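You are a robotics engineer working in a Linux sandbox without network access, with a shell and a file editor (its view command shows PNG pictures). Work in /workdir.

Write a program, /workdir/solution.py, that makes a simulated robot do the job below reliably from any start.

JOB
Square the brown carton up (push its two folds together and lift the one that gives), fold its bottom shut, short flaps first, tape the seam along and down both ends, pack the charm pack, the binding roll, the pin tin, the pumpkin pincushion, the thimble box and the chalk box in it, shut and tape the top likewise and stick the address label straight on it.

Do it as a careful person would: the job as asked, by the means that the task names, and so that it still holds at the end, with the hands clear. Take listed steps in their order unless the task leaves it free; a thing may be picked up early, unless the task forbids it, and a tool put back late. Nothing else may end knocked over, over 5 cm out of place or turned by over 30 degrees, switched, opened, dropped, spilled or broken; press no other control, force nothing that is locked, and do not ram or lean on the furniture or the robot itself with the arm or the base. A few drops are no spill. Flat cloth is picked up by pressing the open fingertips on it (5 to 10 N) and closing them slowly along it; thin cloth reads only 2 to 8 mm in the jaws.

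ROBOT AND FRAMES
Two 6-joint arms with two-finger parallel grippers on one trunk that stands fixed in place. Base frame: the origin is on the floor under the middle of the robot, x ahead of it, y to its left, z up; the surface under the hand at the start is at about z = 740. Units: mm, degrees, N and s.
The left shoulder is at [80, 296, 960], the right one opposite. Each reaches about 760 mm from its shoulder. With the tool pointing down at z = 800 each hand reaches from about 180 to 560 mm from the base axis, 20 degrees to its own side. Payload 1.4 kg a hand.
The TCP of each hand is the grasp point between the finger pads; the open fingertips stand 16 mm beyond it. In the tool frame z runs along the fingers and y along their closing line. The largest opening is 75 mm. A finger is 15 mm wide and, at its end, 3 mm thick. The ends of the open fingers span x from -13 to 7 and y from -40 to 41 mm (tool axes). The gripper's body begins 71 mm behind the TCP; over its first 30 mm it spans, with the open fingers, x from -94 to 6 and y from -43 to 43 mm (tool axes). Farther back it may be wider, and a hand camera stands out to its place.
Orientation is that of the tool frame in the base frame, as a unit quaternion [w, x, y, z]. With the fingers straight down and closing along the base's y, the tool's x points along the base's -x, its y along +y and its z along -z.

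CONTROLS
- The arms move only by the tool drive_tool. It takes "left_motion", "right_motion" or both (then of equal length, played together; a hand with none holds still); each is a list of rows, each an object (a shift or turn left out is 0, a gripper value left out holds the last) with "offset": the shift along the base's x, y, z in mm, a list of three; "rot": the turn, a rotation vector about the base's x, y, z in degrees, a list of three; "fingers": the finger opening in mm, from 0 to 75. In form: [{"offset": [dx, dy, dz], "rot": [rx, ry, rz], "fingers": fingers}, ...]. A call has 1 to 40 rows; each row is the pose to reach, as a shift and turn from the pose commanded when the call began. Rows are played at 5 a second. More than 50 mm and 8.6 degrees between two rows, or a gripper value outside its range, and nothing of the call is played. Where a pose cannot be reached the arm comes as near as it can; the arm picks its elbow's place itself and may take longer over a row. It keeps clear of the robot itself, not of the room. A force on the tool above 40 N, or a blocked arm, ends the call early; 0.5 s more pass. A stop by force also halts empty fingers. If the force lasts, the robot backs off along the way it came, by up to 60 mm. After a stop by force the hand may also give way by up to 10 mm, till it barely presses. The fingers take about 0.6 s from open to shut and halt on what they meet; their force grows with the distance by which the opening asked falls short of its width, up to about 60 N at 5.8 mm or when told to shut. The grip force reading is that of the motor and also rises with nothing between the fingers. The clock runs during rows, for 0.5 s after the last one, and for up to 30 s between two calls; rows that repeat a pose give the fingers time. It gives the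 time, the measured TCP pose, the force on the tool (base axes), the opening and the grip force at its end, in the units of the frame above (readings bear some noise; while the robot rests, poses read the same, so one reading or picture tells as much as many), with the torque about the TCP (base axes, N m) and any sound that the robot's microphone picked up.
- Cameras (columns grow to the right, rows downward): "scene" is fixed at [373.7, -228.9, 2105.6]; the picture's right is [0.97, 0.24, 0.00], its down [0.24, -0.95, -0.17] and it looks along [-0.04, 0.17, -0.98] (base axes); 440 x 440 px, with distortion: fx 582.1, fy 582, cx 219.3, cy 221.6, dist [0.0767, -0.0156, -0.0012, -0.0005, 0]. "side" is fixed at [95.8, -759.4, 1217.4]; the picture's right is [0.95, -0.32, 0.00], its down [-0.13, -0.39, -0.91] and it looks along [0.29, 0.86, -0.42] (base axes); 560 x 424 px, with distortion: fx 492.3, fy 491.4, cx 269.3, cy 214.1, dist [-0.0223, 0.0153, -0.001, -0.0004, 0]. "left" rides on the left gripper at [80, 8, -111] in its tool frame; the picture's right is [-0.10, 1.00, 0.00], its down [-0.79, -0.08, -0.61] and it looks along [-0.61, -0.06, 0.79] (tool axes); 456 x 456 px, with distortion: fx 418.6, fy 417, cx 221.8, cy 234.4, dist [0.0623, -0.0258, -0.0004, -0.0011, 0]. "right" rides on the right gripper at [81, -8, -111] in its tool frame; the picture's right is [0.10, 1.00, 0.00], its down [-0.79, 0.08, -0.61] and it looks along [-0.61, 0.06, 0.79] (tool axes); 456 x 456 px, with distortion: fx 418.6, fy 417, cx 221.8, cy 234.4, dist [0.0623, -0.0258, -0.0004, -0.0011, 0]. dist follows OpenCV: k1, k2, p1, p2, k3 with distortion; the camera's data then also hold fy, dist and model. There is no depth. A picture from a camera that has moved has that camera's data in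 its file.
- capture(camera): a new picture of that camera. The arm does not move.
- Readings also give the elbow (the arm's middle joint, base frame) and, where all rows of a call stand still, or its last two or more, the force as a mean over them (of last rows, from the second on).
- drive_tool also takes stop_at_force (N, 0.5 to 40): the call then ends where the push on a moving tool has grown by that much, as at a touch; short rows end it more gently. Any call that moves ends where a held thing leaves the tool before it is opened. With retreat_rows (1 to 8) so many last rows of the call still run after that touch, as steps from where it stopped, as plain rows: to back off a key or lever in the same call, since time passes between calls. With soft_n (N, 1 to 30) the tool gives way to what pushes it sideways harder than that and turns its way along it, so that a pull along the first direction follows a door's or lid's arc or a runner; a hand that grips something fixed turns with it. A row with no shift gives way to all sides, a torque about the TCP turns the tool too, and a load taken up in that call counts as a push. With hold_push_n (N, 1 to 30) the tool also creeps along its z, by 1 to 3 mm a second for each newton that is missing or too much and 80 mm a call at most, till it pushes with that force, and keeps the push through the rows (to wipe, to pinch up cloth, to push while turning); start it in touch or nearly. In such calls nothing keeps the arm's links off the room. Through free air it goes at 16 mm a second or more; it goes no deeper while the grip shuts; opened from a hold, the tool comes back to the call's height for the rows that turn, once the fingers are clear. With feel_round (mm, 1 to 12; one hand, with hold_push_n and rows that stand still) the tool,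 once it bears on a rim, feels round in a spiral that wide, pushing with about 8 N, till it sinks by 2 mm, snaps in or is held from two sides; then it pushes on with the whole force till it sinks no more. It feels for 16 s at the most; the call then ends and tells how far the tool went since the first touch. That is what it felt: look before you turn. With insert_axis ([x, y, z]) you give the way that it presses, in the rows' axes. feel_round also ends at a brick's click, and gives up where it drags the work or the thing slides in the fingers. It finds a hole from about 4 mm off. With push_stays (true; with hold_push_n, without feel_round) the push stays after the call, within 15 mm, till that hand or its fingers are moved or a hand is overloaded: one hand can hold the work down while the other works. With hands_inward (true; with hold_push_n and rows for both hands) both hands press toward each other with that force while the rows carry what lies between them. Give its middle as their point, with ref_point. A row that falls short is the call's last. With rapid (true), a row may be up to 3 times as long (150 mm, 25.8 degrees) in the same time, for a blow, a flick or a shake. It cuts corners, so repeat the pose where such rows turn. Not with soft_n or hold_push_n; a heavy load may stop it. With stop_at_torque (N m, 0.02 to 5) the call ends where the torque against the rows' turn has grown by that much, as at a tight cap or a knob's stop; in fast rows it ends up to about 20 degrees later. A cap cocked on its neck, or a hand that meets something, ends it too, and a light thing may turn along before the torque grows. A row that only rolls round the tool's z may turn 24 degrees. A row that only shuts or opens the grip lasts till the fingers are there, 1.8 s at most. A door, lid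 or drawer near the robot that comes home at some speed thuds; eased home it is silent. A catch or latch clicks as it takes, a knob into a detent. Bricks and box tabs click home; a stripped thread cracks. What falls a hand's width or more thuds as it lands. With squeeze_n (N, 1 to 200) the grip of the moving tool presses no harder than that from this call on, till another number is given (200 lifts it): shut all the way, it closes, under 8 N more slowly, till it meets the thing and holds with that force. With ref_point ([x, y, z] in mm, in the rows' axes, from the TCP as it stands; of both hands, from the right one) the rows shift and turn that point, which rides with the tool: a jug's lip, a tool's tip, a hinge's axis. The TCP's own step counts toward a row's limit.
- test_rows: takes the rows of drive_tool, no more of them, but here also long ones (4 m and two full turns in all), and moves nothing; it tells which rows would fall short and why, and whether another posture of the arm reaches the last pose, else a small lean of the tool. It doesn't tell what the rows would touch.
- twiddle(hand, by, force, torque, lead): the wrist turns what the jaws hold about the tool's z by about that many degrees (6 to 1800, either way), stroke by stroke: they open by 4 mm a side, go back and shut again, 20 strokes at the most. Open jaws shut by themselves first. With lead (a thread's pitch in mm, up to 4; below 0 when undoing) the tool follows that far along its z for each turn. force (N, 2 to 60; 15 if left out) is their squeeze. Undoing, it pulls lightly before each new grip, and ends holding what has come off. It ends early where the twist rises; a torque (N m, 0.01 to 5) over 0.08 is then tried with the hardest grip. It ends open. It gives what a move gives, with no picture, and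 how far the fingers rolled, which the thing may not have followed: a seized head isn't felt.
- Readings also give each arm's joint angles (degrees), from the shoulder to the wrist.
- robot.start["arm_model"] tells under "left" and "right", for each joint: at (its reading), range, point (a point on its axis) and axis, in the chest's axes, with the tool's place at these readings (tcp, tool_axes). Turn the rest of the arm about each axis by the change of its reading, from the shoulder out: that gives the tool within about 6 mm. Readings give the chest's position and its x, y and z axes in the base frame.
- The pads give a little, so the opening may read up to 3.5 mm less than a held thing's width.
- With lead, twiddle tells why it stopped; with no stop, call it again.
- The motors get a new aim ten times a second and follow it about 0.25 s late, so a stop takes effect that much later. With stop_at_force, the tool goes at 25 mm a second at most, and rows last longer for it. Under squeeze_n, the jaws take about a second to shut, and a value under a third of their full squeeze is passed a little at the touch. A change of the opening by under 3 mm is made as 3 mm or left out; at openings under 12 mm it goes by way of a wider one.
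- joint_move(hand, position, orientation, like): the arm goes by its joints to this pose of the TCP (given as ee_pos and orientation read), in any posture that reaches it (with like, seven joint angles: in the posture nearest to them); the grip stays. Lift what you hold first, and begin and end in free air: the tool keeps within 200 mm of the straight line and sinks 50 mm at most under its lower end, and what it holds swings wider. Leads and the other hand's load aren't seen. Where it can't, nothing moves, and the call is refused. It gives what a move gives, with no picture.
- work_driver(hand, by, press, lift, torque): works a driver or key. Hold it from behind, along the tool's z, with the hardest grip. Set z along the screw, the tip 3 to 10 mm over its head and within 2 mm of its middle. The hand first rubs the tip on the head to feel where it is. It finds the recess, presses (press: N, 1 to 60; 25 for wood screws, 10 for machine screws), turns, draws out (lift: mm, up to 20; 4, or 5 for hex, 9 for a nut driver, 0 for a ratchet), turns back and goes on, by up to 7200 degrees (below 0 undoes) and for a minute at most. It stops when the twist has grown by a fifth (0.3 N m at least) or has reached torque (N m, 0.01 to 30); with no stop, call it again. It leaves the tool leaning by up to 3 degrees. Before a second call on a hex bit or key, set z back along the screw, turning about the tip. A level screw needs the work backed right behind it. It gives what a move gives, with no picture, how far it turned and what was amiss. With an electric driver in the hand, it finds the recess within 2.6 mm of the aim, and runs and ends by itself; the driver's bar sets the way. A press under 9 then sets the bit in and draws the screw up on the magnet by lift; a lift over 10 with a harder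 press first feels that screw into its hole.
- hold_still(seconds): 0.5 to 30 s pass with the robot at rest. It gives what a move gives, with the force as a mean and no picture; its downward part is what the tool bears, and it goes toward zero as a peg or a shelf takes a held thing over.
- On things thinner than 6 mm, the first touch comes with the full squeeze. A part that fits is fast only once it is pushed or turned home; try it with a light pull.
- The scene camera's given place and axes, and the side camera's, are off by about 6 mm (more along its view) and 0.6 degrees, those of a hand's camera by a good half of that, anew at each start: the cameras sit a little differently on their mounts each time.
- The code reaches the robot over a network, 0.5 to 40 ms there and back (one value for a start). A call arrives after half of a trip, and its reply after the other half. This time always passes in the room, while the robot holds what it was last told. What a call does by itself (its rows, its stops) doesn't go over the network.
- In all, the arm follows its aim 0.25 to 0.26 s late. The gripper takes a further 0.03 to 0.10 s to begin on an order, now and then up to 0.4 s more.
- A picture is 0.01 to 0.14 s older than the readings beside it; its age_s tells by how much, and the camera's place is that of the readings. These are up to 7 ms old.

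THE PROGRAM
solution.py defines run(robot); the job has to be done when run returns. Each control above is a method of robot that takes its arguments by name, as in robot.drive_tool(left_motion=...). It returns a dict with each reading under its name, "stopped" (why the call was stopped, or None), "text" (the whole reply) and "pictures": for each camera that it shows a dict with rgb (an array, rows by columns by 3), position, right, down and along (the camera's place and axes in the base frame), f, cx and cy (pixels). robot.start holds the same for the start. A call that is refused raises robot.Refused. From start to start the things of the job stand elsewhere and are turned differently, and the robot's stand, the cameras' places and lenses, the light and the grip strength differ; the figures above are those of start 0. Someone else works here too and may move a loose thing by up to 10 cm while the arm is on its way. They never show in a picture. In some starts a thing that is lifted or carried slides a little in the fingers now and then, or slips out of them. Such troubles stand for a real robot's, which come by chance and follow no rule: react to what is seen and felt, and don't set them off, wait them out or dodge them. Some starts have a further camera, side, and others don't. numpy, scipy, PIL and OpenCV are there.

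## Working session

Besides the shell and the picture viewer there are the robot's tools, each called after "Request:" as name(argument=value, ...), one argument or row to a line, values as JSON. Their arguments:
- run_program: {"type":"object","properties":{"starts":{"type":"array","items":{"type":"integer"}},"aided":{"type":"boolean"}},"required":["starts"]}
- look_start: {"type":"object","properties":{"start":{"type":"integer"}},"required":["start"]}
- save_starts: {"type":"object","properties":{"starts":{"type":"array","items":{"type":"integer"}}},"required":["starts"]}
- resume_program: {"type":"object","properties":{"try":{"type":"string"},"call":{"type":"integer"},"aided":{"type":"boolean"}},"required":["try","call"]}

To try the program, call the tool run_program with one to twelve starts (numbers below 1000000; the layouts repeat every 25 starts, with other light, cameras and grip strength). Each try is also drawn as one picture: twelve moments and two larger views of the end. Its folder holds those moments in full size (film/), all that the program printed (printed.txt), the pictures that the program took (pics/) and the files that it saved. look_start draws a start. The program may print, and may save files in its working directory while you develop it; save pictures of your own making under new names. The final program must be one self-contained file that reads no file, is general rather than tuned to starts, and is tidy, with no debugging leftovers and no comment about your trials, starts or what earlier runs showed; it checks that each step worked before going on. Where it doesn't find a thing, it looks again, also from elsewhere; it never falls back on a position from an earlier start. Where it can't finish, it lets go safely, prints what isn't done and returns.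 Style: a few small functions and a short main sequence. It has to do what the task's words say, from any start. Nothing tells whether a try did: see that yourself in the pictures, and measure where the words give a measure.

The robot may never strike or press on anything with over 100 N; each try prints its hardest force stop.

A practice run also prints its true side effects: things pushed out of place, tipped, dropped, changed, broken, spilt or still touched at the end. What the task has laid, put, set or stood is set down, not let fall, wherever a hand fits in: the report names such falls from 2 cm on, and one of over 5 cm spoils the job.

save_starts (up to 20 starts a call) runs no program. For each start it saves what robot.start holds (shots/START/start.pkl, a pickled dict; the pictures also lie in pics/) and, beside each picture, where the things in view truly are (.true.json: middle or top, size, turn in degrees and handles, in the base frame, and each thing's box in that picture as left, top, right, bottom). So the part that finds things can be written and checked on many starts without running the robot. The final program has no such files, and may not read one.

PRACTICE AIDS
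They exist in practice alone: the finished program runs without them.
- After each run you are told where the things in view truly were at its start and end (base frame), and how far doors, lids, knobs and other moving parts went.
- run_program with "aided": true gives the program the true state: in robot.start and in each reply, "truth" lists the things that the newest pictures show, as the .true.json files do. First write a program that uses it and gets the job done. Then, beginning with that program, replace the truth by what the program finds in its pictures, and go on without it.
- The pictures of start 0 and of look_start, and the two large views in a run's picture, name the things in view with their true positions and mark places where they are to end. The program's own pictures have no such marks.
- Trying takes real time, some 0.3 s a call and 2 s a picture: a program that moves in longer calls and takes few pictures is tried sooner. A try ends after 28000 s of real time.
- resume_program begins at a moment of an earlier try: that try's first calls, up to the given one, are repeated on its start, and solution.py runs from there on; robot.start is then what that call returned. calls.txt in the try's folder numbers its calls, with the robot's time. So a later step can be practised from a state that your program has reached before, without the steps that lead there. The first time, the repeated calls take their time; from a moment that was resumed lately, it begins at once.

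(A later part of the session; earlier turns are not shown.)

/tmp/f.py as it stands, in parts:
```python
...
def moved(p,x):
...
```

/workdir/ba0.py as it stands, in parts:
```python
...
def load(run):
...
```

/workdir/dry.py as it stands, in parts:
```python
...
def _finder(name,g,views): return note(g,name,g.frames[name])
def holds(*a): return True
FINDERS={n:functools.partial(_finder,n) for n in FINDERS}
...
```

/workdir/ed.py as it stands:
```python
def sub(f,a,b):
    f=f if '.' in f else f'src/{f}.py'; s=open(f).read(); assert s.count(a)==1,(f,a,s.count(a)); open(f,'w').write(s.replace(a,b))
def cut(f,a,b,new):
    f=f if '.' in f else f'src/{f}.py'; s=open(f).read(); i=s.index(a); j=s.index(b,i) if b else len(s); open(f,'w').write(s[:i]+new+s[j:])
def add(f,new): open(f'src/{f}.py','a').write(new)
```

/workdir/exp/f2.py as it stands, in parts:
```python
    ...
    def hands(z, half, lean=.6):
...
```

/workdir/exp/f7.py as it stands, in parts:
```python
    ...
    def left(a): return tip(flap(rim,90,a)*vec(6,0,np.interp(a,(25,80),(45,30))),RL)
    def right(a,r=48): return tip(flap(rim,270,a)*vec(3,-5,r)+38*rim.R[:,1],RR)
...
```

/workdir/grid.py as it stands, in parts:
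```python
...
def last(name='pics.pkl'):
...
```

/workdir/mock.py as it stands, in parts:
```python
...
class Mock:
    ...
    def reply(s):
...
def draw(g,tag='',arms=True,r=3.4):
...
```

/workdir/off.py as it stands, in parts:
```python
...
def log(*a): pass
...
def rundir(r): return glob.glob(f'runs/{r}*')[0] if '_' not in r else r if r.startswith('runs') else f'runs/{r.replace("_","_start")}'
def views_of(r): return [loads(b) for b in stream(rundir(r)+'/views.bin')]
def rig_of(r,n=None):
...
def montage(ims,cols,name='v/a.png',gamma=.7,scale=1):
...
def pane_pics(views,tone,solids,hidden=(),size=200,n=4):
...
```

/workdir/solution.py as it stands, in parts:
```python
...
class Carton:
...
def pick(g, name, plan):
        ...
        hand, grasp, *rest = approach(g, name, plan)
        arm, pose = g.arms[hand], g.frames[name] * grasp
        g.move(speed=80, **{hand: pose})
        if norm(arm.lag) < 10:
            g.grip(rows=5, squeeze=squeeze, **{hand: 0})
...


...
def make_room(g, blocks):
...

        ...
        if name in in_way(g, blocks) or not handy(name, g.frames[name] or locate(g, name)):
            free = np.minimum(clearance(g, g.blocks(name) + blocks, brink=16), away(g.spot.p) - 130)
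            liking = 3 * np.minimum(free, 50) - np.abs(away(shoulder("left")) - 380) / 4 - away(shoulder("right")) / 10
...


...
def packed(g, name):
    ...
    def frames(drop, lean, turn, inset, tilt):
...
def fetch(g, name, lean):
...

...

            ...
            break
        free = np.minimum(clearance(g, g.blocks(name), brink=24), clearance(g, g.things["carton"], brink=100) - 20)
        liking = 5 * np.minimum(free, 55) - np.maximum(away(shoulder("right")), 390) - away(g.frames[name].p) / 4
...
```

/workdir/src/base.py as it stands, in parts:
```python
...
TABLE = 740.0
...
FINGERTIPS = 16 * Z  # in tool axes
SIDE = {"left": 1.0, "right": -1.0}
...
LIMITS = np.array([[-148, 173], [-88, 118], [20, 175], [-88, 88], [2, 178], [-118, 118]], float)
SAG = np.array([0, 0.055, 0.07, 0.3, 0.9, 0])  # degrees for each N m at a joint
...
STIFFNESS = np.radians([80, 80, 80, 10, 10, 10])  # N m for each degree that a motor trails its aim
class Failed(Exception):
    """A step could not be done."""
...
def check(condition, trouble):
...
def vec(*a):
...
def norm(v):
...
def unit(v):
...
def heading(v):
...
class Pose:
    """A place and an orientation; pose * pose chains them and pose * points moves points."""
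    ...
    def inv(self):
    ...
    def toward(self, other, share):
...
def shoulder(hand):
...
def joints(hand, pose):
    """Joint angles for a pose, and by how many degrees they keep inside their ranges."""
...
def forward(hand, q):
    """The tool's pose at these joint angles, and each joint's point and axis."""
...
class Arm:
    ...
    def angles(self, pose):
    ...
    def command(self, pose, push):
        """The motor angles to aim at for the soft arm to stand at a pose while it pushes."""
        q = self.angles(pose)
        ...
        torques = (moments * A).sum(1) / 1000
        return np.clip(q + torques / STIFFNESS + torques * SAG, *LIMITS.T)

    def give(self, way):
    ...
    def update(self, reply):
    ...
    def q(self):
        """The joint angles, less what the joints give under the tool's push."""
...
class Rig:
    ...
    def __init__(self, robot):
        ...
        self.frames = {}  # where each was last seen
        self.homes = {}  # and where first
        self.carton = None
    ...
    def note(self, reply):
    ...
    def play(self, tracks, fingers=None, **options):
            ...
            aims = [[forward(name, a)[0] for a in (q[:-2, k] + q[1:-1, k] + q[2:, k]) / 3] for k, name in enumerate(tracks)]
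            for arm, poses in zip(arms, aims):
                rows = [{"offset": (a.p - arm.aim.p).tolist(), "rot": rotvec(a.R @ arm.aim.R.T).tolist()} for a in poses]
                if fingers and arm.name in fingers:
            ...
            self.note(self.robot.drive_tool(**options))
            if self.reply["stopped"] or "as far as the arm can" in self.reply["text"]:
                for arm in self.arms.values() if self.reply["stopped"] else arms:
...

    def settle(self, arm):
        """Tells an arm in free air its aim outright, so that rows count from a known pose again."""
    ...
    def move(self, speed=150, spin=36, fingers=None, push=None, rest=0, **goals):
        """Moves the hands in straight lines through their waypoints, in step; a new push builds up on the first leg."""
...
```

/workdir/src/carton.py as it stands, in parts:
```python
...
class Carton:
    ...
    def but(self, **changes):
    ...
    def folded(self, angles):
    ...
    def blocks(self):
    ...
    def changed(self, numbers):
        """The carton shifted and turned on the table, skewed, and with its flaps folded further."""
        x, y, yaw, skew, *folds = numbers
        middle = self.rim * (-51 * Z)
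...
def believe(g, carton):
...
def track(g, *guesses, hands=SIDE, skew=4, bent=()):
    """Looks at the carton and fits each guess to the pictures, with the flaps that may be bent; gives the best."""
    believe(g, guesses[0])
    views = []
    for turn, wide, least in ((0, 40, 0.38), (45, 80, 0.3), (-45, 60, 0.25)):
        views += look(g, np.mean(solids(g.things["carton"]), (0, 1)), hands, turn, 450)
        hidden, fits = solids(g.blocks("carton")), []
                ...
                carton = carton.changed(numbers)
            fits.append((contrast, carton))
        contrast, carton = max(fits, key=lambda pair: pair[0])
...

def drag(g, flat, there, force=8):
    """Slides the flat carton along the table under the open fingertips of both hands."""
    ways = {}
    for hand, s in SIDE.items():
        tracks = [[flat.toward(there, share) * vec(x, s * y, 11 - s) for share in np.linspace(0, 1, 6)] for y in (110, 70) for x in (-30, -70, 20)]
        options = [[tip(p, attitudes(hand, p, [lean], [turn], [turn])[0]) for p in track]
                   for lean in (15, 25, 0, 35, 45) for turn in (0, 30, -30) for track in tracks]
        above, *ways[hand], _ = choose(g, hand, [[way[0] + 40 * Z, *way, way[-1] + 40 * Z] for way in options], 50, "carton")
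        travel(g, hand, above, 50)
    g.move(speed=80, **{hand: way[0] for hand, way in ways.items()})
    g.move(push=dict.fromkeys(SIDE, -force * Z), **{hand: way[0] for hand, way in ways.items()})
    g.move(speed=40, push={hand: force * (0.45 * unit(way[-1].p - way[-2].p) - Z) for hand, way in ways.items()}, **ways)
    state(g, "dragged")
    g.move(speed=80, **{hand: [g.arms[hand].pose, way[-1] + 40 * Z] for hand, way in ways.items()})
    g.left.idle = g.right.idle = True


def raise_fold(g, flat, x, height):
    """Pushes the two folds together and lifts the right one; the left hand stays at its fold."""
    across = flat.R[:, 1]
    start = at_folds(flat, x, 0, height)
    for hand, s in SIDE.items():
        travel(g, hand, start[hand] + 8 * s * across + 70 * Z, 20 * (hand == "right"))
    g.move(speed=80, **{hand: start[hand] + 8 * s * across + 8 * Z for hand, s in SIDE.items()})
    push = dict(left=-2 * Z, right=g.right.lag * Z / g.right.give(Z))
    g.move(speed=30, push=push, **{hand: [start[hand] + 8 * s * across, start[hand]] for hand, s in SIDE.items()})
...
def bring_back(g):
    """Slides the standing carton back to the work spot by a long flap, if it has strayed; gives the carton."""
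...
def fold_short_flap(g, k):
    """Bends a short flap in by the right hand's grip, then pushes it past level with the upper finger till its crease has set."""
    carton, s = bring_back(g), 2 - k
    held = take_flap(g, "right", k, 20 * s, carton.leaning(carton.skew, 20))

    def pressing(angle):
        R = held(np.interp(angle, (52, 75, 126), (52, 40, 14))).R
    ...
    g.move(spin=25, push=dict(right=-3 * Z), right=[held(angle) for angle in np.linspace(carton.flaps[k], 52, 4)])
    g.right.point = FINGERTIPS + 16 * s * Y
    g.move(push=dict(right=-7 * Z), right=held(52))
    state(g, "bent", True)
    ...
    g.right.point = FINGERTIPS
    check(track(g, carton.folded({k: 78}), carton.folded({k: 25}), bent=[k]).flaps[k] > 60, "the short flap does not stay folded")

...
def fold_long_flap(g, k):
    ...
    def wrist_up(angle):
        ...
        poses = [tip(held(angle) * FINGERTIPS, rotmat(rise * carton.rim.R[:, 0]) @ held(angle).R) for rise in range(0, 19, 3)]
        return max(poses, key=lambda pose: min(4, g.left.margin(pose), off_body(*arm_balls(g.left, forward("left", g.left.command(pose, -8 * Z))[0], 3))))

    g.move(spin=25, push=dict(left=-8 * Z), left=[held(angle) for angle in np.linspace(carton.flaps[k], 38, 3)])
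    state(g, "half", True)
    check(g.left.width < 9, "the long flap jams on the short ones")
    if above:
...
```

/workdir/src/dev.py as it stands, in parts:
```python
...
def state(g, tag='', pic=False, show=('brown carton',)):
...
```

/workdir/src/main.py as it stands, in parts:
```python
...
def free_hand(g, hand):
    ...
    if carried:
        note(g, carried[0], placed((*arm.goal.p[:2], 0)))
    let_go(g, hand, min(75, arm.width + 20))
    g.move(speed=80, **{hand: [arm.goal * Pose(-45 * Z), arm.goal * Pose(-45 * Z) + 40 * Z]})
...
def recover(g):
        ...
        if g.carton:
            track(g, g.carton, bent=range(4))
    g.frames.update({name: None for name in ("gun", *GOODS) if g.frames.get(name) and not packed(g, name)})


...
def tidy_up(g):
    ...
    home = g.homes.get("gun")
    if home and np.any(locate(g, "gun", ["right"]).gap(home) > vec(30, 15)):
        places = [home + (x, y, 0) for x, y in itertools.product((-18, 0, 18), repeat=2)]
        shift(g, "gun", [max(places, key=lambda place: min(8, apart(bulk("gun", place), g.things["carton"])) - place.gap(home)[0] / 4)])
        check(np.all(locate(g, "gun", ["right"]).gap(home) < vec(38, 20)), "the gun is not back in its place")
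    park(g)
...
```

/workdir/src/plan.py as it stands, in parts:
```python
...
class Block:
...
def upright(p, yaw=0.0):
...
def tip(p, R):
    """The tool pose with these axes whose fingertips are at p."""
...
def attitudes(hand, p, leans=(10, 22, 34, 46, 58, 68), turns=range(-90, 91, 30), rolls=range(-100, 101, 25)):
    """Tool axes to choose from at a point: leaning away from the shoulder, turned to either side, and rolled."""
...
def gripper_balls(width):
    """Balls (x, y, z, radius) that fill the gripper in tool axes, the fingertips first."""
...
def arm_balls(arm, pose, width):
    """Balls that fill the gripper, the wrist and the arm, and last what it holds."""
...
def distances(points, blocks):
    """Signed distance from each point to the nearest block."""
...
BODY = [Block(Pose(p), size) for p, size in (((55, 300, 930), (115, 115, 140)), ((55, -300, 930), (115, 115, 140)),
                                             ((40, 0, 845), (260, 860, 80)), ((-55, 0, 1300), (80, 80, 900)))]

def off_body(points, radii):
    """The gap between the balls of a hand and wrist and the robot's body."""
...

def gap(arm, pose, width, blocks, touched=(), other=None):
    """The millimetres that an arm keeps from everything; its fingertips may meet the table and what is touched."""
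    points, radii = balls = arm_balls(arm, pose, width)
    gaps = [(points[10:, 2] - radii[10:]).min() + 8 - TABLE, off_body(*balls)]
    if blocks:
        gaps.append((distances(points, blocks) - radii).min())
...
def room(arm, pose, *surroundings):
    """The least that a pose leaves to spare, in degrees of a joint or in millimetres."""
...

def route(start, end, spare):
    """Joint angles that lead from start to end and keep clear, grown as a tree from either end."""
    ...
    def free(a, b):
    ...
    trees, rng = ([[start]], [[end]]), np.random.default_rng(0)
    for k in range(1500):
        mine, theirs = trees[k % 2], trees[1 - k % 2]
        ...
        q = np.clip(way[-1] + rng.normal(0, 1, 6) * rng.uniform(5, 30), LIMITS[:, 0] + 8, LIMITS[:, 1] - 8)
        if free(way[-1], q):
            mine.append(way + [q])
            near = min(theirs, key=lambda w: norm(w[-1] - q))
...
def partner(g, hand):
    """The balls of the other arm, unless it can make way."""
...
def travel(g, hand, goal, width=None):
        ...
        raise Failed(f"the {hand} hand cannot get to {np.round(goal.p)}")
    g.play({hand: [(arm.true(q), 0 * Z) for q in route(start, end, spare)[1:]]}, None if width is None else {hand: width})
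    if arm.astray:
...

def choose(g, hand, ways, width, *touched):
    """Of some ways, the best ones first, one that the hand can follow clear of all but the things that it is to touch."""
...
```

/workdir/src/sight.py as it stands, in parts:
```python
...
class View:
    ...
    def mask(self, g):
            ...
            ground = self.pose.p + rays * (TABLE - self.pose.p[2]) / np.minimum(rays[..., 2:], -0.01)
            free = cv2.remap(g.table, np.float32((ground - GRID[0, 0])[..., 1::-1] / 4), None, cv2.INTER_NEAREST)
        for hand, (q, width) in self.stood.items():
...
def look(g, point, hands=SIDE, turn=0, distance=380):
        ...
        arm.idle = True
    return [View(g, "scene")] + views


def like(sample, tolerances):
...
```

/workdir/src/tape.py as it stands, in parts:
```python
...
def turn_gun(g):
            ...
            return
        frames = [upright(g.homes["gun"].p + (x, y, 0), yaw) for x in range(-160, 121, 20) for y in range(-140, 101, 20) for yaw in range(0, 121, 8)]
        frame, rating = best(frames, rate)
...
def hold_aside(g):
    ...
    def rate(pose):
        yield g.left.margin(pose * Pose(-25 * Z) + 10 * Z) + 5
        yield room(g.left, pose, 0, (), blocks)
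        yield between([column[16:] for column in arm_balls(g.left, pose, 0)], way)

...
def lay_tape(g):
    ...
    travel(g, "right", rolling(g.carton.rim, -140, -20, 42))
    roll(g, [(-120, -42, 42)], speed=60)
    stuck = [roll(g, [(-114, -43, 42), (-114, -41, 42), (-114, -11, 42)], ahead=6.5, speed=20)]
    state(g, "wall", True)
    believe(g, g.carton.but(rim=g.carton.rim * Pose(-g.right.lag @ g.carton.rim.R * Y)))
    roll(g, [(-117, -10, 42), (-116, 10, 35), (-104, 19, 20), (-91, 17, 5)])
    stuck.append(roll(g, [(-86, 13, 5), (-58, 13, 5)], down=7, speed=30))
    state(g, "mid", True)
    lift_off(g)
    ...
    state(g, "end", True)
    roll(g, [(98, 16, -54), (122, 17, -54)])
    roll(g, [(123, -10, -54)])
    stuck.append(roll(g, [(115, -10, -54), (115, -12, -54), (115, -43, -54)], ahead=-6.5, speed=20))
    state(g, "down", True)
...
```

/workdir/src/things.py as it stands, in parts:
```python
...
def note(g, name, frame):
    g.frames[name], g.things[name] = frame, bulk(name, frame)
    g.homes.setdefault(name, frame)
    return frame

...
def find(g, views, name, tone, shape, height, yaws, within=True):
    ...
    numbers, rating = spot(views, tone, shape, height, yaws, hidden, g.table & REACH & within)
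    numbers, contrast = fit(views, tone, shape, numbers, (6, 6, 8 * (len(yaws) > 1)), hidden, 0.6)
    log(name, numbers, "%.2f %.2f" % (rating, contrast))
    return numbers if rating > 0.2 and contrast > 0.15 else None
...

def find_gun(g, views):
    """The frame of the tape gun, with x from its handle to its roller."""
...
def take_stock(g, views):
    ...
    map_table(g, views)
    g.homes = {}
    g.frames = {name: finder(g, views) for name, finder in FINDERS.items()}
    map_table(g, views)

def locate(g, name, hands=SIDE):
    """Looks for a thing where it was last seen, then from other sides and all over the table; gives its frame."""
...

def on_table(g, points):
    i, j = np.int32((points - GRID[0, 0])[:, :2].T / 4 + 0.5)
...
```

```bash
cd /workdir && cat > /tmp/a.py <<'E'
exec(open('/workdir/off.py').read())
L=pickle.load(open('v/layouts.pkl','rb')); print([np.round(L[s]['carton']).astype(int).tolist() for s in range(25)])
slots = np.array([[(x, y + d, 10) for x in (-105, -85, -65, 65, 85, 105) for y in (30, -30)] for d in range(-7, 8)])
ims=[]
for s in (100,101,102,104,105,106,107,108,109,110,111,122):
    g=rig_of(f'093_{s}',59); V=[v for v in views_of(f'093_{s}') if v.n<45]
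    for v in V: v.place(g)
    F=g.frames['carton']; o=[]; tot=0
    for v in V:
        b=v.sample(v.colours[...,2],F*slots); sh=v.shows(F*slots,()).min(0)>.99
        d=((np.median(b,0)-b.min(0))*sh).reshape(-1,2); tot=tot+(d*sh.reshape(-1,2).all(1,keepdims=True)).sum(0); o.append(d.sum(0))
    print(s,round(heading(F.R[:,0])),np.round(o[0],2).tolist(),tot)
for s,lo,hi in((101,90,97),(111,116,124)):
    g=rig_of(f'093_{s}',hi+1); F=g.frames['carton']
    for v in views_of(f'093_{s}'):
        if lo<=v.n<=hi:
            b=v.sample(v.colours[...,2],F*slots); sh=v.shows(F*slots,()).min(0)>.99
            print(s,v.n,v.name,round(heading(F.R[:,0])),sh.astype(int),((np.median(b,0)-b.min(0))*sh).reshape(-1,2).sum(0))
E
python3 /tmp/a.py
```

```text
[[348, -95, 0], [528, -54, 68], [472, -263, -22], [498, -245, 0], [398, -195, 0], [394, -308, 13], [461, -181, 6], [338, -77, 9], [501, -179, 11], [370, -276, -9], [442, -227, 9], [327, -220, 9], [398, -245, 0], [394, -94, 18], [351, -207, 18], [438, -344, -1], [459, -224, 0], [417, -287, 27], [321, -266, 4], [353, -120, -4], [398, -145, 0], [431, -272, -18], [490, -264, 1], [433, -181, 4], [399, -100, 20]]
100 0 [4.690000057220459, 0.17000000178813934] [62.3  1.1]
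101 68 [4.909999847412109, 0.09000000357627869] [61.6  1.3]
102 -22 [5.960000038146973, 0.05999999865889549] [38.6  1. ]
104 0 [5.570000171661377, 0.1599999964237213] [43.2  0.7]
105 13 [2.109999895095825, 0.11999999731779099] [31.9  0.5]
106 6 [3.490000009536743, 0.03999999910593033] [45.1  0.6]
107 9 [3.059999942779541, 0.27000001072883606] [70.5  1.3]
108 11 [4.940000057220459, 0.05000000074505806] [48.   0.7]
109 -9 [9.130000114440918, 0.10999999940395355] [42.   0.6]
110 8 [4.849999904632568, 0.07999999821186066] [38.3  0.4]
111 9 [3.5399999618530273, 0.1599999964237213] [16.6  0.5]
122 3 [3.0299999713897705, 0.10000000149011612] [28.1  0.5]
101 92 left -166 [1 1 1 1 1 1 0 0 0 0 0 0] [0.1 0.2]
101 97 right -166 [1 1 1 1 1 1 1 0 0 0 0 0] [0.1 4.5]
111 119 left 174 [0 0 1 0 1 1 1 1 1 1 0 0] [0.2 6.5]
111 122 right 174 [1 1 1 1 1 1 1 1 1 1 1 1] [0.4 9.4]
111 123 scene 174 [1 1 1 1 1 1 0 0 0 0 0 0] [0. 2.]
```

```bash
cd /workdir && sed -n '/STEP.*pack/,/STEP.*tidy/p' runs/093_start106/log.txt | sed 's/\. / /g; s/\.\]/]/g' | cut -c1-120; cat > /tmp/a.py <<'E'
exec(open('/workdir/mock.py').read())
for r,n,h in (('093_101',80,'right'),('093_101',89,'right'),('093_122',427,'left'),('093_122',434,'left')):
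    a=rig_of(r,n).arms[h]; P,R=arm_balls(a,a.read,a.width); d=distances(P[:56],BODY)-R[:56]; print(r,n,round(d.min()),d.argmin(),np.round(P[d.argmin()]),round(off_body(*arm_balls(a,a.pose,a.width))))
print(len(gripper_balls(0)))
montage([draw(rig_of('093_106',n),n,r=2.4) for n in (470,573)],2,gamma=1)
E
python3 /tmp/a.py
```

```text
STEP 460 pack charm pack
stow charm 18 0 0 -2 0 0.8
shift charm l [340 -36] 12.0
charm pack [369.8 73.3 -4.1] 0.75 0.56
shift charm r [340 -36] 12.0
#470 took charm pack 
charm pack [329.1 -44.2 3.7] 0.53 0.12
charm pack [802.8 -64.6 -8.1] 0.13 0.06
charm pack [332.3 -37.3 2.5] 0.60 0.19
TROUBLE there is no room to grasp the charm pack
#512 track [438 -198 793] yaw 34 err [-0.4 5.7 1 ] -0.2 skew -0 flaps [1 2 3 0] ['0.57'] 
STEP 512 pack charm pack
stow charm 18 0 0 0 0 0.9
charm pack [809.8 -22.6 -7.5] 0.15 -0.00
charm pack [332.2 -37 1.8] 0.60 0.19
shift charm l [340 -36] 12.0
charm pack [334.5 -39.2 1.7] 0.60 0.15
charm pack [806.5 -20.8 -7.5] 0.16 0.00
charm pack [332.3 -37.1 1.5] 0.59 0.19
shift charm l [340 -36] 12.0
#548 took charm pack 
charm pack [801.7 -56.3 -1.8] 0.15 0.07
charm pack [337.2 -38.8 23.3] 0.59 0.22
shift charm r [340 -36] 12.0
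charm pack [345.1 -35.7 30.2] 0.56 0.59
shift charm r [340 -36] 12.0
#573 took charm pack 
charm pack [329.2 -44.5 3.8] 0.56 0.15
TROUBLE there is no room to grasp the charm pack
#595 track [437 -199 793] yaw 34 err [-1.2 5.2 1 ] -0.2 skew -0 flaps [0 1 3 -0] ['0.57'] 
STEP 595 tidy_up
093_101 80 47 50 [ 239. -228.  803.] 51
093_101 89 41 50 [ 233. -228.  805.] 45
093_122 427 -5 50 [ 187. -379.  853.] 1
093_122 434 -5 50 [ 187. -378.  854.] 0
51
```

View /workdir/v/a.png

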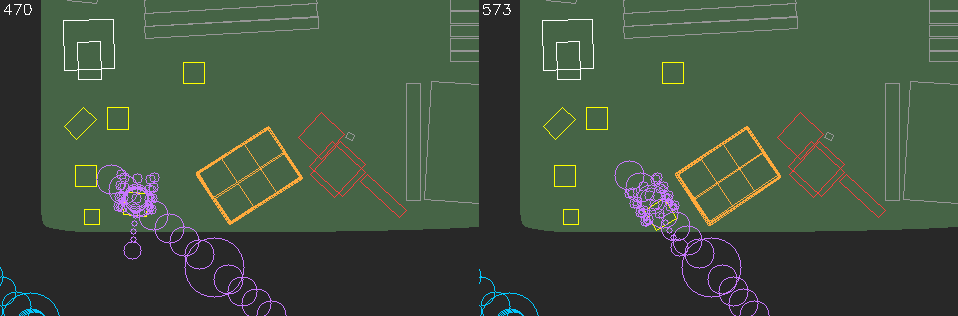

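```bash
cd /workdir && cat > /tmp/a.py <<'E'
exec(open('/workdir/off.py').read())
V=[v for v in views_of('093_106') if 574<=v.n<=583]; print([(v.n,v.name) for v in V],[v.truth.get('charm pack',{}).get('centre') for v in V],[v.truth.get('charm pack',{}).get('yaw') for v in V])
g=rig_of('093_106',V[-1].n); S=solids(g.things['charm pack'])
montage([cv2.resize(v.rgb,(300,300)) for v in V[:2]]+pane_pics(V,filled,S,solids(g.blocks('charm pack','clutter')),300),3)
E
python3 /tmp/a.py
```

```text
[(581, 'scene'), (583, 'right')] [[341.0, -44.0, 752.0], [341.0, -44.0, 752.0]] [120.0, 120.0]
```

View /workdir/v/a.png

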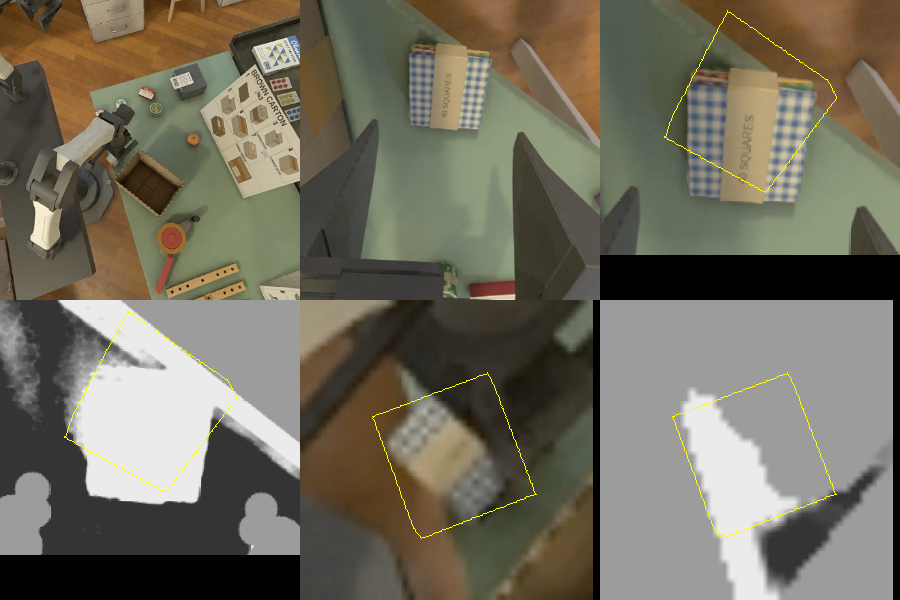

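```bash
cd /workdir && cat > /tmp/a.py <<'E'
exec(open('/workdir/off.py').read())
ims=[]
for r,lo,hi in (('093_105',221,227),('093_110',168,174)):
    V=[v for v in views_of(r) if lo<=v.n<=hi]; print([(v.n,v.name) for v in V])
    for v in V: ims+=[cv2.resize(v.rgb,(220,220),interpolation=cv2.INTER_AREA),cv2.resize(np.uint8(127+100*RED(v.colours)*v.free),(220,220))]
montage(ims,6)
L=pickle.load(open('v/layouts.pkl','rb'))
for s in (100,101,102,104,105,106,107,108,109,110,111,122):
    g=rig_of(f'093_{s}',59); T=GRID[g.table>0]; print(s,[int(T[abs(T[:,1]-y)<3,0].min()) for y in (200,0,-200,-500)],int(T[:,1].max()),np.round(L[s%25]['edge']))
E
python3 /tmp/a.py
```

```text
[(223, 'left'), (226, 'right'), (227, 'scene')]
[(171, 'left')]
100 [164, 164, 172, 228] 352 [154 354]
101 [304, 300, 300, 304] 344 [314 338]
102 [320, 300, 300, 312] 208 [316 188]
104 [228, 212, 212, 216] 248 [218 248]Traceback (most recent call last):
  File "/tmp/a.py", line 9, in <module>
    g=rig_of(f'093_{s}',59); T=GRID[g.table>0]; print(s,[int(T[abs(T[:,1]-y)<3,0].min()) for y in (200,0,-200,-500)],int(T[:,1].max()),np.round(L[s%25]['edge']))
                                                             ~~~~~~~~~~~~~~~~~~~~~~~~^^
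    return umr_minimum(a, axis, None, out, keepdims, initial, where)
ValueError: zero-size array to reduction operation minimum which has no identity
```

View /workdir/v/a.png

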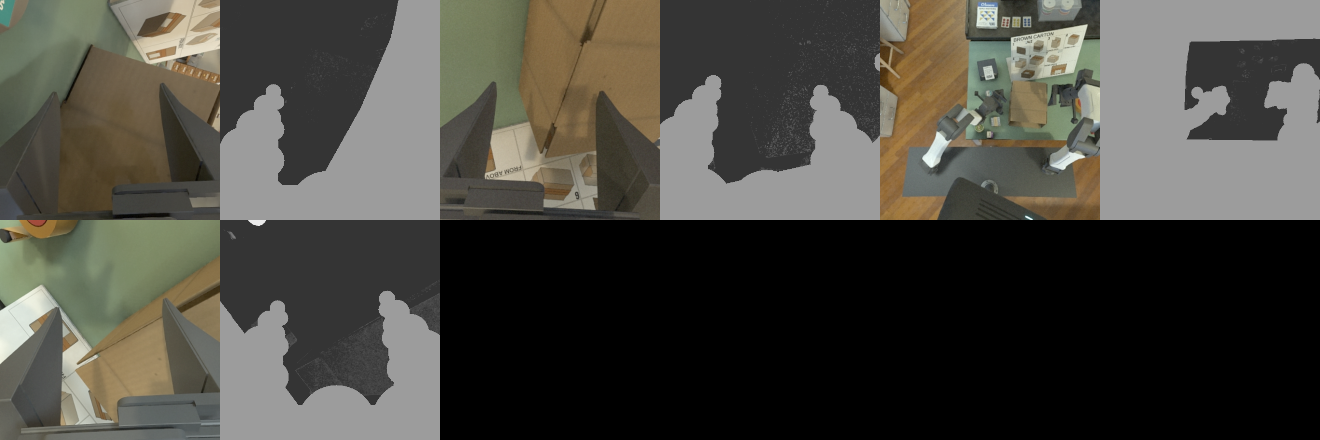

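```bash
cd /workdir && cat > /tmp/a.py <<'E'
exec(open('/workdir/off.py').read())
for s in (100,101,102,104,105,106,107,108,109,110,111,122):
    r=f'093_{s}'; V=views_of(r); last={}; o=[]
    for v in V:
        for n,t in v.truth.items():
            if 'centre' in t and 'now' not in t and (n!='brown carton' or v.n<100) and 'wall' not in n and 'flap' not in n:
                if n in last and norm(vec(*t['centre'])-last[n])>8 and 'gun' not in n: o.append('%s#%d:%d'%(n[:5],v.n,norm(vec(*t['centre'])-last[n])))
                last[n]=vec(*t['centre'])
    L=open(rundir(r)+'/log.txt').read().split('\n'); k=0; p=[]; seen=0
    for l in L:
        if l.startswith('STEP'): k=int(l.split()[-1]) if 'short' in l else 0; seen=0
        if ' set' in l: seen=1
        if k and seen and ' track' in l:
            n=int(l[1:].split()[0]); g=rig_of(r,n); c=g.carton; W=[v for v in V if n-7<=v.n<=n]; seen=0
            P=[Pane(v,card,solids(c.folded({k:0}).blocks()),solids(g.blocks('carton')),40,.8) for v in W]
            def con(c):
                a,b=sum(q.sides(solids(c.blocks())) for q in P).T; return a/(b+50)@(.5,-.5)
            x=[con(c.folded({k:a})) for a in (72,30,0)]; p.append('k%d %+.3f %+.3f'%(k,x[0]-x[1],x[0]-x[2]))
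            if k==1: p.append('(up %+.3f)'%(con(c.folded({1:72,3:72}))-con(c.folded({1:72}))))
    print(s,o,p)
E
python3 /tmp/a.py
```

```text
100 ['swift#114:62'] ['k1 +0.031 +0.068', '(up -0.017)']
101 ['swift#40:62', 'brown#92:93'] []
102 ['charm#90:191', 'thimb#458:10', 'swift#506:62', 'swift#510:62'] ['k1 +0.035 +0.055', '(up -0.027)', 'k3 +0.003 +0.043']
104 ['swift#40:62', 'thimb#91:133', 'chalk#106:349', 'swift#150:62', 'swift#578:62'] ['k1 +0.052 +0.075', '(up -0.049)', 'k3 +0.003 +0.017']
105 ['thimb#90:340', 'swift#245:62'] ['k1 +0.034 +0.061', '(up -0.016)', 'k3 -0.005 -0.004', 'k3 -0.005 -0.002']
106 ['thimb#92:163', 'charm#478:115', 'swift#617:62'] ['k1 +0.024 +0.065', '(up -0.020)', 'k3 +0.035 +0.090']
107 ['swift#66:62', 'bindi#90:56', 'thimb#90:274', 'swift#164:62'] ['k1 +0.051 +0.087', '(up -0.036)', 'k3 -0.002 -0.002']
108 ['swift#40:62', 'charm#66:84', 'brown#81:84', 'swift#125:62', 'swift#233:62'] ['k1 +0.044 +0.074', '(up -0.004)']
109 ['thimb#88:172', 'pumpk#102:202', 'swift#198:62'] ['k1 +0.016 +0.064', '(up -0.040)', 'k3 +0.015 +0.027']
110 ['swift#40:62', 'charm#88:227', 'swift#147:62', 'thimb#497:66'] ['k1 +0.046 +0.089', '(up -0.033)', 'k3 +0.028 +0.063']
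111 ['pumpk#87:216', 'thimb#102:136'] []
122 ['thimb#91:334', 'swift#465:62'] ['k1 +0.022 +0.081', '(up -0.056)', 'k3 +0.018 +0.105']
```

```bash
cd /workdir && cat > /tmp/a.py <<'E'
exec(open('/workdir/mock.py').read())
for r,n,h in (('093_101',80,'right'),('093_101',89,'right')):
    a=rig_of(r,n).arms[h]; P,R=arm_balls(a,a.read,a.width); d=distances(P,BODY)-R; print(r,n,np.round(a.motors),np.round(a.read.p),np.round(a.force),np.round(d[46:63]))
g=rig_of('093_101',79); a=g.right; print(np.round(a.goal.p),a.push,np.round(a.motors))
a=rig_of('093_101',80).right; F=-a.force
for f in (F,vec(-3,-2,-8),vec(-3.6,0,-8)):
    c=forward('right',a.command(a.pose,f))[0]; print(np.round(c.p),off_body(*arm_balls(a,c,50)))
for n in range(81,90): a=rig_of('093_101',n).right; print(n,np.round(a.goal.p),np.round(a.aim.p),np.round(a.read.p),round(off_body(*arm_balls(a,a.read,50))))
E
python3 /tmp/a.py
```

```text
093_101 80 [ 20.  19. 148. -25.  91.   4.] [ 372. -188.  769.] [ 4. -3. 10.] [126. 111.  95.  80.  47. 142. 179.  98. 100.  97.  95. 111. 140. 143. 125.  73.  22.]
093_101 89 [ 20.  18. 149. -24.  89.   3.] [ 364. -185.  767.] [ 2. -2. 11.] [121. 106.  90.  75.  41. 140. 177.  97.  99.  96.  94. 111. 140. 143. 125.  73.  22.]
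[ 593. -162.  765.] [ 0.  0. -8.] [15. 52. 84.  7. 90.  3.]
[ 293. -197.  731.] -13.736428891198111
[ 304. -218.  732.] -7.913844224060211
[ 301. -208.  733.] -8.93334758451499
81 [ 374. -192.  768.] [ 373. -189.  769.] [ 372. -188.  769.] 47
82 [ 374. -192.  768.] [ 373. -189.  769.] [ 372. -188.  769.] 47
83 [ 374. -192.  768.] [ 373. -189.  769.] [ 372. -188.  769.] 47
84 [ 374. -192.  768.] [ 373. -189.  769.] [ 365. -181.  767.] 43
85 [ 374. -192.  768.] [ 373. -189.  769.] [ 365. -181.  767.] 43
86 [ 374. -192.  768.] [ 373. -189.  769.] [ 365. -181.  767.] 43
87 [ 374. -192.  768.] [ 373. -189.  769.] [ 365. -181.  767.] 43
88 [ 374. -192.  768.] [ 373. -189.  769.] [ 364. -185.  767.] 41
89 [ 365. -188.  766.] [ 364. -185.  767.] [ 364. -185.  767.] 41
```

```bash
cd /workdir && grep -n "choose(\|off_body\|locate(\|bent=" src/*.py | grep -v dev0 | cut -c1-110; cat > /tmp/e.py <<'E'
from ed import *
# ---- base
sub('base','''        return np.clip(q + torques / STIFFNESS + torques * SAG, *LIMITS.T)
''','''        for share in (1, 0.9, 0.8, 0.7, 0.6, 0.5):
            aim = np.clip(q + share * (torques / STIFFNESS + torques * SAG), *LIMITS.T)
            if not push.any() or off_body(self, aim) > -2:
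                break
        return aim
''')
sub('base','''"""The motor angles to aim at for the soft arm to stand at a pose while it pushes."""''','''"""The motor angles to aim at for the soft arm to stand at a pose while it pushes, short of aiming into the robot's body."""''')
cut('base','''            if self.reply["stopped"] or "as far''','''            for arm, poses in zip(arms, aims):
                arm.aim, (arm.goal''','''            short = re.search(r"as far as the arm can: rows? (\\d+)", self.reply["text"])
            if self.reply["stopped"]:
                self.break_off({arm: arm.read for arm in self.arms.values()})
            if short:
                self.break_off({arm: [arm.aim, *poses][int(short[1]) - 1] for arm, poses in zip(arms, aims)})
''')
sub('base','''    def settle(self, arm):''','''    def break_off(self, aims):
        """Notes where a call that ended early has left the arms aimed."""
        for arm, aim in aims.items():
            arm.aim, arm.astray = aim, True
            arm.goal, arm.push = arm.pose, np.zeros(3)
        raise Failed("an arm was stopped")

    def settle(self, arm):''')
# ---- plan
cut('plan','def off_body(','def gap(','''def off_body(arm, q):
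    """The gap between the robot's body and a hand or its wrist at these motor angles."""
    points, radii = arm_balls(arm, forward(arm.name, q)[0], arm.width)
    return (distances(points[:56], BODY) - radii[:56]).min()


''')
sub('plan','''    gaps = [(points[10:, 2] - radii[10:]).min() + 8 - TABLE, off_body(*balls)]
''','''    gaps = [(points[10:, 2] - radii[10:]).min() + 8 - TABLE]
    if (distances(points[:56], BODY) - radii[:56]).min() < 45:
        gaps.append(off_body(arm, arm.angles(pose)))
''')
cut('plan','def choose(','PARK =','')
sub('plan','def route(start, end, spare):','def route(hand, start, end, spare):')
sub('plan','route(start, end, spare)[1:]','route(hand, start, end, spare)[1:]')
sub('plan','''    for k in range(1500):''','''    for k in range(3000):''')
sub('plan','''        if free(way[-1], q):
''','''        if k % 4 < 2:
            q = joints(hand, forward(hand, way[-1])[0] + (rng.normal(0, 0.6, 3) + Z) * rng.uniform(10, 70))[0].clip(*LIMITS.T)
        if free(way[-1], q):
''')
# ---- sight
sub('sight','''    views = []
    for hand in hands:
        arm, surr''','''    views = []
    for hand in [hand for hand in hands if norm(point - shoulder(hand)) < 820]:
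        arm, surr''')
sub('sight','''    return [View(g, "scene")] + views

''','''    views.insert(0, View(g, "scene"))
    notice_moves(g, views)
    return views

''')
sub('sight','''cv2.remap(g.table, np''','''cv2.remap(cv2.erode(g.table, disc(3)), np''')
# ---- things
sub('things','''    numbers, contrast = fit(views, tone, shape, numbers, (6, 6, 8 * (len(yaws) > 1)), hidden, 0.6)
''','''    for spread, grain in ((10, 1.2), (4, 0.6)):
        numbers, contrast = fit(views, tone, shape, numbers, spread * vec(1, 1, 1.5 * (len(yaws) > 1)), hidden, grain)
''')
cut('things','''        slots = np.array([[(x, y + d''','''def find_gun''','''        slots = placed(numbers) * np.array([[(x, y + d, 10) for x in (-105, -85, -65, 65, 85, 105) for y in (30, -30)] for d in range(-7, 8)])
        darkness = 0
        for view in views:
            light = view.sample(view.colours[..., 2], slots)
            darkness += (np.median(light, 0) - light.min(0)) * (view.shows(slots, ()).min(0) > 0.99)
        return note(g, "carton", placed(numbers + 180 * Z * darkness.reshape(-1, 2).sum(0).argmax()))


''')
cut('things','def locate(','def on_table(','''def locate(g, name):
    """Looks for a thing where it was last seen, then from other sides and all over the table; gives its frame."""
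    brink = GRID[g.table > 0][:, 0].min()
    last = np.mean(solids(g.things[name]), (0, 1)) if name in g.things else vec(brink + 200, 0, TABLE)
    nearer, views = min(SIDE, key=lambda hand: norm(last - shoulder(hand))), []
    for point, turn in [(last, 0), (last, 40), *((vec(brink + 200, y, TABLE), 0) for y in (200, -100, -450))]:
        views += look(g, point, SIDE if views or name == "carton" else [nearer], turn)
        frame = FINDERS[name](g, views)
        if frame is not None:
            return frame
    raise Failed(f"the {name} is not to be seen")


def notice_moves(g, views):
    """Finds the loose things anew where the pictures show bare table in their place."""
    for name in ("gun", "label", *GOODS):
        if name in g.things and g.frames[name] and not packed(g, name):
            block, hidden = g.things[name][0], solids(g.blocks(name, "clutter"))
            points = block.pose * (0.5 * ROUND * block.half)[None]
            if sum((view.shows(points, hidden) * view.sample(filled(view.colours), points)).mean() for view in views) < -0.3:
                log("MOVED", name)
                g.homes[name] = g.frames[name] = FINDERS[name](g, views)


''')
sub('things','''                g.homes[name] = g.frames[name] = FINDERS[name](g, views)''','''                g.frames[name] = FINDERS[name](g, views)''')
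sub('main','''np.any(locate(g, "gun", ["right"])''','''np.any(locate(g, "gun")''')
sub('main','''np.all(locate(g, "gun", ["right"])''','''np.all(locate(g, "gun")''')
sub('main','''track(g, g.carton, bent=range(4))
    g.frames.update({name: None for name in ("gun", *GOODS) if g.frames.get(name) and not packed(g, name)})
''','''track(g, g.carton)
''')
sub('main','''        note(g, carried[0], placed((*arm.goal.p[:2], 0)))
''','''        name, fallen = carried[0], arm.goal * carried[1].inv()
        note(g, name, placed((*fallen.p[:2], heading(fallen.R[:, 0]))))
        g.frames[name] = g.frames[name] if packed(g, name) else None
''')
# ---- carton
sub('carton','''        """The carton shifted and turned on the table, skewed, and with its flaps folded further."""
        x, y, yaw, skew, *folds = numbers''','''        """The carton shifted and turned on the table, skewed, and with its flaps folded further."""
        x, y, yaw, skew, *folds = numbers''')
sub('carton','''"""Looks at the carton and fits each guess to the pictures, with the flaps that may be bent; gives the best."""''','''"""Looks at the carton and fits each guess to the pictures, with the flaps that may be bent; gives the first unless another is clearly better."""''')
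sub('carton','''fits.append((contrast, carton))''','''fits.append((contrast - 0.012 * len(fits), carton))''')
sub('carton','''track(g, carton.folded({k: 78}), carton.folded({k: 25}), bent=[k]).flaps[k] > 60''','''track(g, carton.folded({k: 72}), carton.folded({k: 10})).flaps[k] > 60''')
sub('carton','''    carton, s = bring_back(g), 2 - k
''','''    carton, s = bring_back(g), 2 - k
    if carton.flaps[k] > 60:
        return
''')
sub('carton','''    g.right.point = FINGERTIPS + 16 * s * Y
''','''    believe(g, carton.folded({k: 25}))
    g.right.point = FINGERTIPS + 16 * s * Y
''')
sub('carton','''    state(g, "half", True)
''','''    believe(g, carton.folded({k: 20}))
    state(g, "half", True)
''')
sub('carton','''off_body(*arm_balls(g.left, forward("left", g.left.command(pose, -8 * Z))[0], 3))''','''off_body(g.left, g.left.command(pose, -8 * Z))''')
cut('carton','def drag(','''    g.move(speed=80, **{hand: way[0] for''','''def drag(g, flat, there, force=8):
    """Slides the flat carton along the table under the open fingertips of both hands."""
    def pull(way):
        return force * (0.45 * unit(way[-1].p - way[-2].p) - Z)

    def rate(arm, option):
        number, way = option
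        yield 15 - number / 12
        yield from (room(arm, pose, 50, *surroundings) for pose in (way[0] + 40 * Z, *way, way[-1] + 40 * Z))
        yield off_body(arm, arm.command(way[-1], pull(way))) + 2

    ways = {}
    for hand, s in SIDE.items():
        surroundings = g.blocks("carton"), g.things["carton"], partner(g, hand)
        tracks = [[flat.toward(there, share) * vec(x, s * y, 11 - s) for share in np.linspace(0, 1, 6)] for y in (110, 70) for x in (-30, -70, 20)]
        options = [[tip(p, attitudes(hand, p, [lean], [turn], [turn])[0]) for p in track]
                   for lean in (15, 25, 0, 35, 45) for turn in (0, 30, -30) for track in tracks]
        (number, ways[hand]), rating = best(enumerate(options), functools.partial(rate, g.arms[hand]))
        log("drag", number, rating)
        check(rating > -3, f"the {hand} hand has no room to slide the carton")
        travel(g, hand, ways[hand][0] + 40 * Z, 50)
    still_there(g, flat)
''')
sub('carton','''push={hand: force * (0.45 * unit(way[-1].p - way[-2].p) - Z) for hand, way in ways.items()}''','''push={hand: pull(way) for hand, way in ways.items()}''')
sub('carton','''def drag(g, flat''','''def still_there(g, flat):
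    """Makes sure, with the hands over it, that the flat carton has not been moved."""
    shift, contrast = fit([View(g, name) for name in ("scene", *SIDE)], card, lambda n: flat * (FLAT(n) - TABLE * Z), np.zeros(3), (15, 15, 5), solids(g.blocks("carton")), 1.5)
    log("still", shift, "%.2f" % contrast)
    check(norm(shift) < 14 and contrast > 0.12, "the carton has been moved")


def drag(g, flat''')
sub('carton','''20 * (hand == "right"))
''','''20 * (hand == "right"))
    still_there(g, flat)
''')
# ---- tape
sub('tape','''    believe(g, g.carton.but(rim=g.carton.rim * Pose(-g.right.lag @ g.carton.rim.R * Y)))
    roll(g, [(-117, -10, 42), (-116, 10, 35), (-104, 19, 20), (-91, 17, 5)])
    stuck.append(roll(g, [(-86, 13, 5), (-58, 13, 5)], down=7, speed=30))
''','''    believe(g, g.carton.but(rim=g.carton.rim * Pose(-g.right.lag @ g.carton.rim.R * Y / 2)))
    roll(g, [(-119, -10, 42), (-118, 10, 35), (-105, 19, 20), (-90, 17, 5)])
    stuck.append(roll(g, [(-86, 13, 5), (-58, 13, 5)], ahead=1, down=7, speed=30))
''')
sub('tape','''[(-114, -43, 42), (-114, -41, 42), (-114, -11, 42)]''','''[(-116, -43, 42), (-116, -41, 42), (-116, -11, 42)]''')
sub('tape','''roll(g, [(-120, -42, 42)], speed=60)''','''roll(g, [(-122, -42, 42)], speed=60)''')
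sub('tape','''        yield room(g.left, pose, 0, (), blocks)
''','''        yield joints("left", pose)[0][2] - 60  # a bent elbow stays clear of the gun's handle
        yield room(g.left, pose, 0, (), blocks)
''')
sub('tape','''[(98, 16, -54), (122, 17, -54)]''','''[(98, 16, -54), (113, 16, -54), (122, 10, -54)]''')
sub('tape','''ahead=-6.5''','''ahead=-7''')
# ---- goods
sub('goods','clearance(g, g.blocks(name) + blocks, brink=16)','clearance(g, g.blocks(name) + blocks)')
sub('goods','clearance(g, g.blocks(name), brink=24)','clearance(g, g.blocks(name), brink=4)')
E
python3 -c "import sys; sys.path.insert(0,'.'); exec(open('/tmp/e.py').read())"; sed -i 's/^ims=\[\]$/ims=[]; DEV.last={}/' tryat.py
python3 tryat.py 'hold_aside(g); log(joints("left",g.left.goal)[0],g.left.goal.R[:,1]@g.carton.rim.R*10)' 093_102:366 093_104:348 093_122:386 093_110:414;  python3 tryat.py 'park(g,"left")' 093_122:422
```

```text
src/carton.py:62:def track(g, *guesses, hands=SIDE, skew=4, bent=()):
src/carton.py:159:        above, *ways[hand], _ = choose(g, hand, [[way[0] + 40 * Z, *way, way[-1] + 40 * Z] f
src/carton.py:194:        flat = locate(g, "carton")
src/carton.py:302:    check(track(g, carton.folded({k: 78}), carton.folded({k: 25}), bent=[k]).flaps[k] > 60, 
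src/carton.py:326:        return max(poses, key=lambda pose: min(4, g.left.margin(pose), off_body(*arm_balls(g
src/carton.py:339:    check(track(g, carton.folded({k: 43}), bent=[k]).flaps[k] > 30, "the long flap does not 
src/goods.py:50:        frame = g.frames[name] or locate(g, name)
src/goods.py:136:        if name in in_way(g, blocks) or not handy(name, g.frames[name] or locate(g, name)):
src/goods.py:189:        if rated(g.frames[name] or locate(g, name))[1] > 2:
src/goods.py:232:    label = locate(g, "label") + 75 * Z
src/main.py:32:            track(g, g.carton, bent=range(4))
src/main.py:53:    if home and np.any(locate(g, "gun", ["right"]).gap(home) > vec(30, 15)):
src/main.py:56:        check(np.all(locate(g, "gun", ["right"]).gap(home) < vec(38, 20)), "the gun is not back
src/plan.py:106:def off_body(points, radii):
src/plan.py:114:    gaps = [(points[10:, 2] - radii[10:]).min() + 8 - TABLE, off_body(*balls)]
src/plan.py:196:def choose(g, hand, ways, width, *touched):
src/tape.py:28:        gun = g.frames["gun"] or locate(g, "gun")
src/things.py:164:def locate(g, name, hands=SIDE):
093_102:366 aside [-4 -73 -56] 11; [346 419 771 159 524 237] [72 13 -68]  (0s)
093_104:348 aside [-31 -77 -56] 4; [322 415 778 162 518 229] [7 21 -68]  (0s)
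093_122:386 aside [-32 -76 -56] 5; [333 45 717 183 522 235] [71 2 -68]  (0s)
093_110:414 aside [-37 -74 -56] 9; [356 426 758 165 523 236] [72 15 -68]  (0s)
093_122:422   (3s)
```

```bash
cd /workdir && cat > /tmp/e.py <<'E'
from ed import *
sub('things','''    g.homes.setdefault(name, frame)
''','')
sub('things','''    g.homes = {}
''','')
sub('base','self.homes = {}  # and where first','self.homes = {}  # and where it was first picked up')
sub('goods','''        arm, pose = g.arms[hand], g.frames[name] * grasp
''','''        arm, pose = g.arms[hand], g.frames[name] * grasp
        g.homes.setdefault(name, g.frames[name])
''')
sub('tape','upright(g.homes["gun"].p + (x, y, 0), yaw)','upright(gun.p + (x, y, 0), yaw)')
E
python3 -c "import sys; sys.path.insert(0,'.'); exec(open('/tmp/e.py').read())"; sed -i 's/^def holds(\*a): return True/def holds(*a): return True\ndef notice_moves(*a): pass/' dry.py; timeout 575 python3 dry.py 'steps(g,1,tries=False)' 2>&1 | cut -c1-1500
```

```text
19 FAILED there is no room to move the gun in steps>turn_gun>shift>pick>approach>plan shift gun r [214 -431] -6
low: 0: TIGHT stick_label:17 lbody -0 | 1: stow charm 18 0 0 -2 0 1 | 2: stow charm 18 0 0 -2 0 1 | 3: stow charm 18 0 0 -2 0 1 | 4: stow charm 18 0 0 -2 0 1 | 5: stow charm 18 0 0 -2 0 1 | 6: shift pumpk r [364 228] -11 | 7: shift charm r [556 108] -3 | 8: stow charm 18 0 0 -2 0 1 | 9: stow charm 18 0 0 -2 0 1 | 10: stow charm 18 0 0 -2 0 1 | 11: stow charm 18 0 0 -2 0 1 | 12: stow charm 18 0 0 -2 0 1 | 13: stow charm 18 0 0 -2 0 1 | 14: stow charm 18 0 0 -2 0 1 | 15: TIGHT let_go:3 rJ 0 | 16: stow charm 18 0 0 -2 0 1 | 17: flank [25 -87 -43] True -1 | 18: stow charm 18 0 0 -2 0 1 | 20: stow charm 18 0 0 -2 0 1 | 21: stow charm 18 0 0 -2 0 1 | 22: TIGHT raise_fold:19 rJ -6 | 23: TIGHT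 raise_fold:19 rJ -1 | 24: stow charm 18 0 0 -2 0 1 | 
max s/calls/pics/cpu [1608  666  129   80]
```

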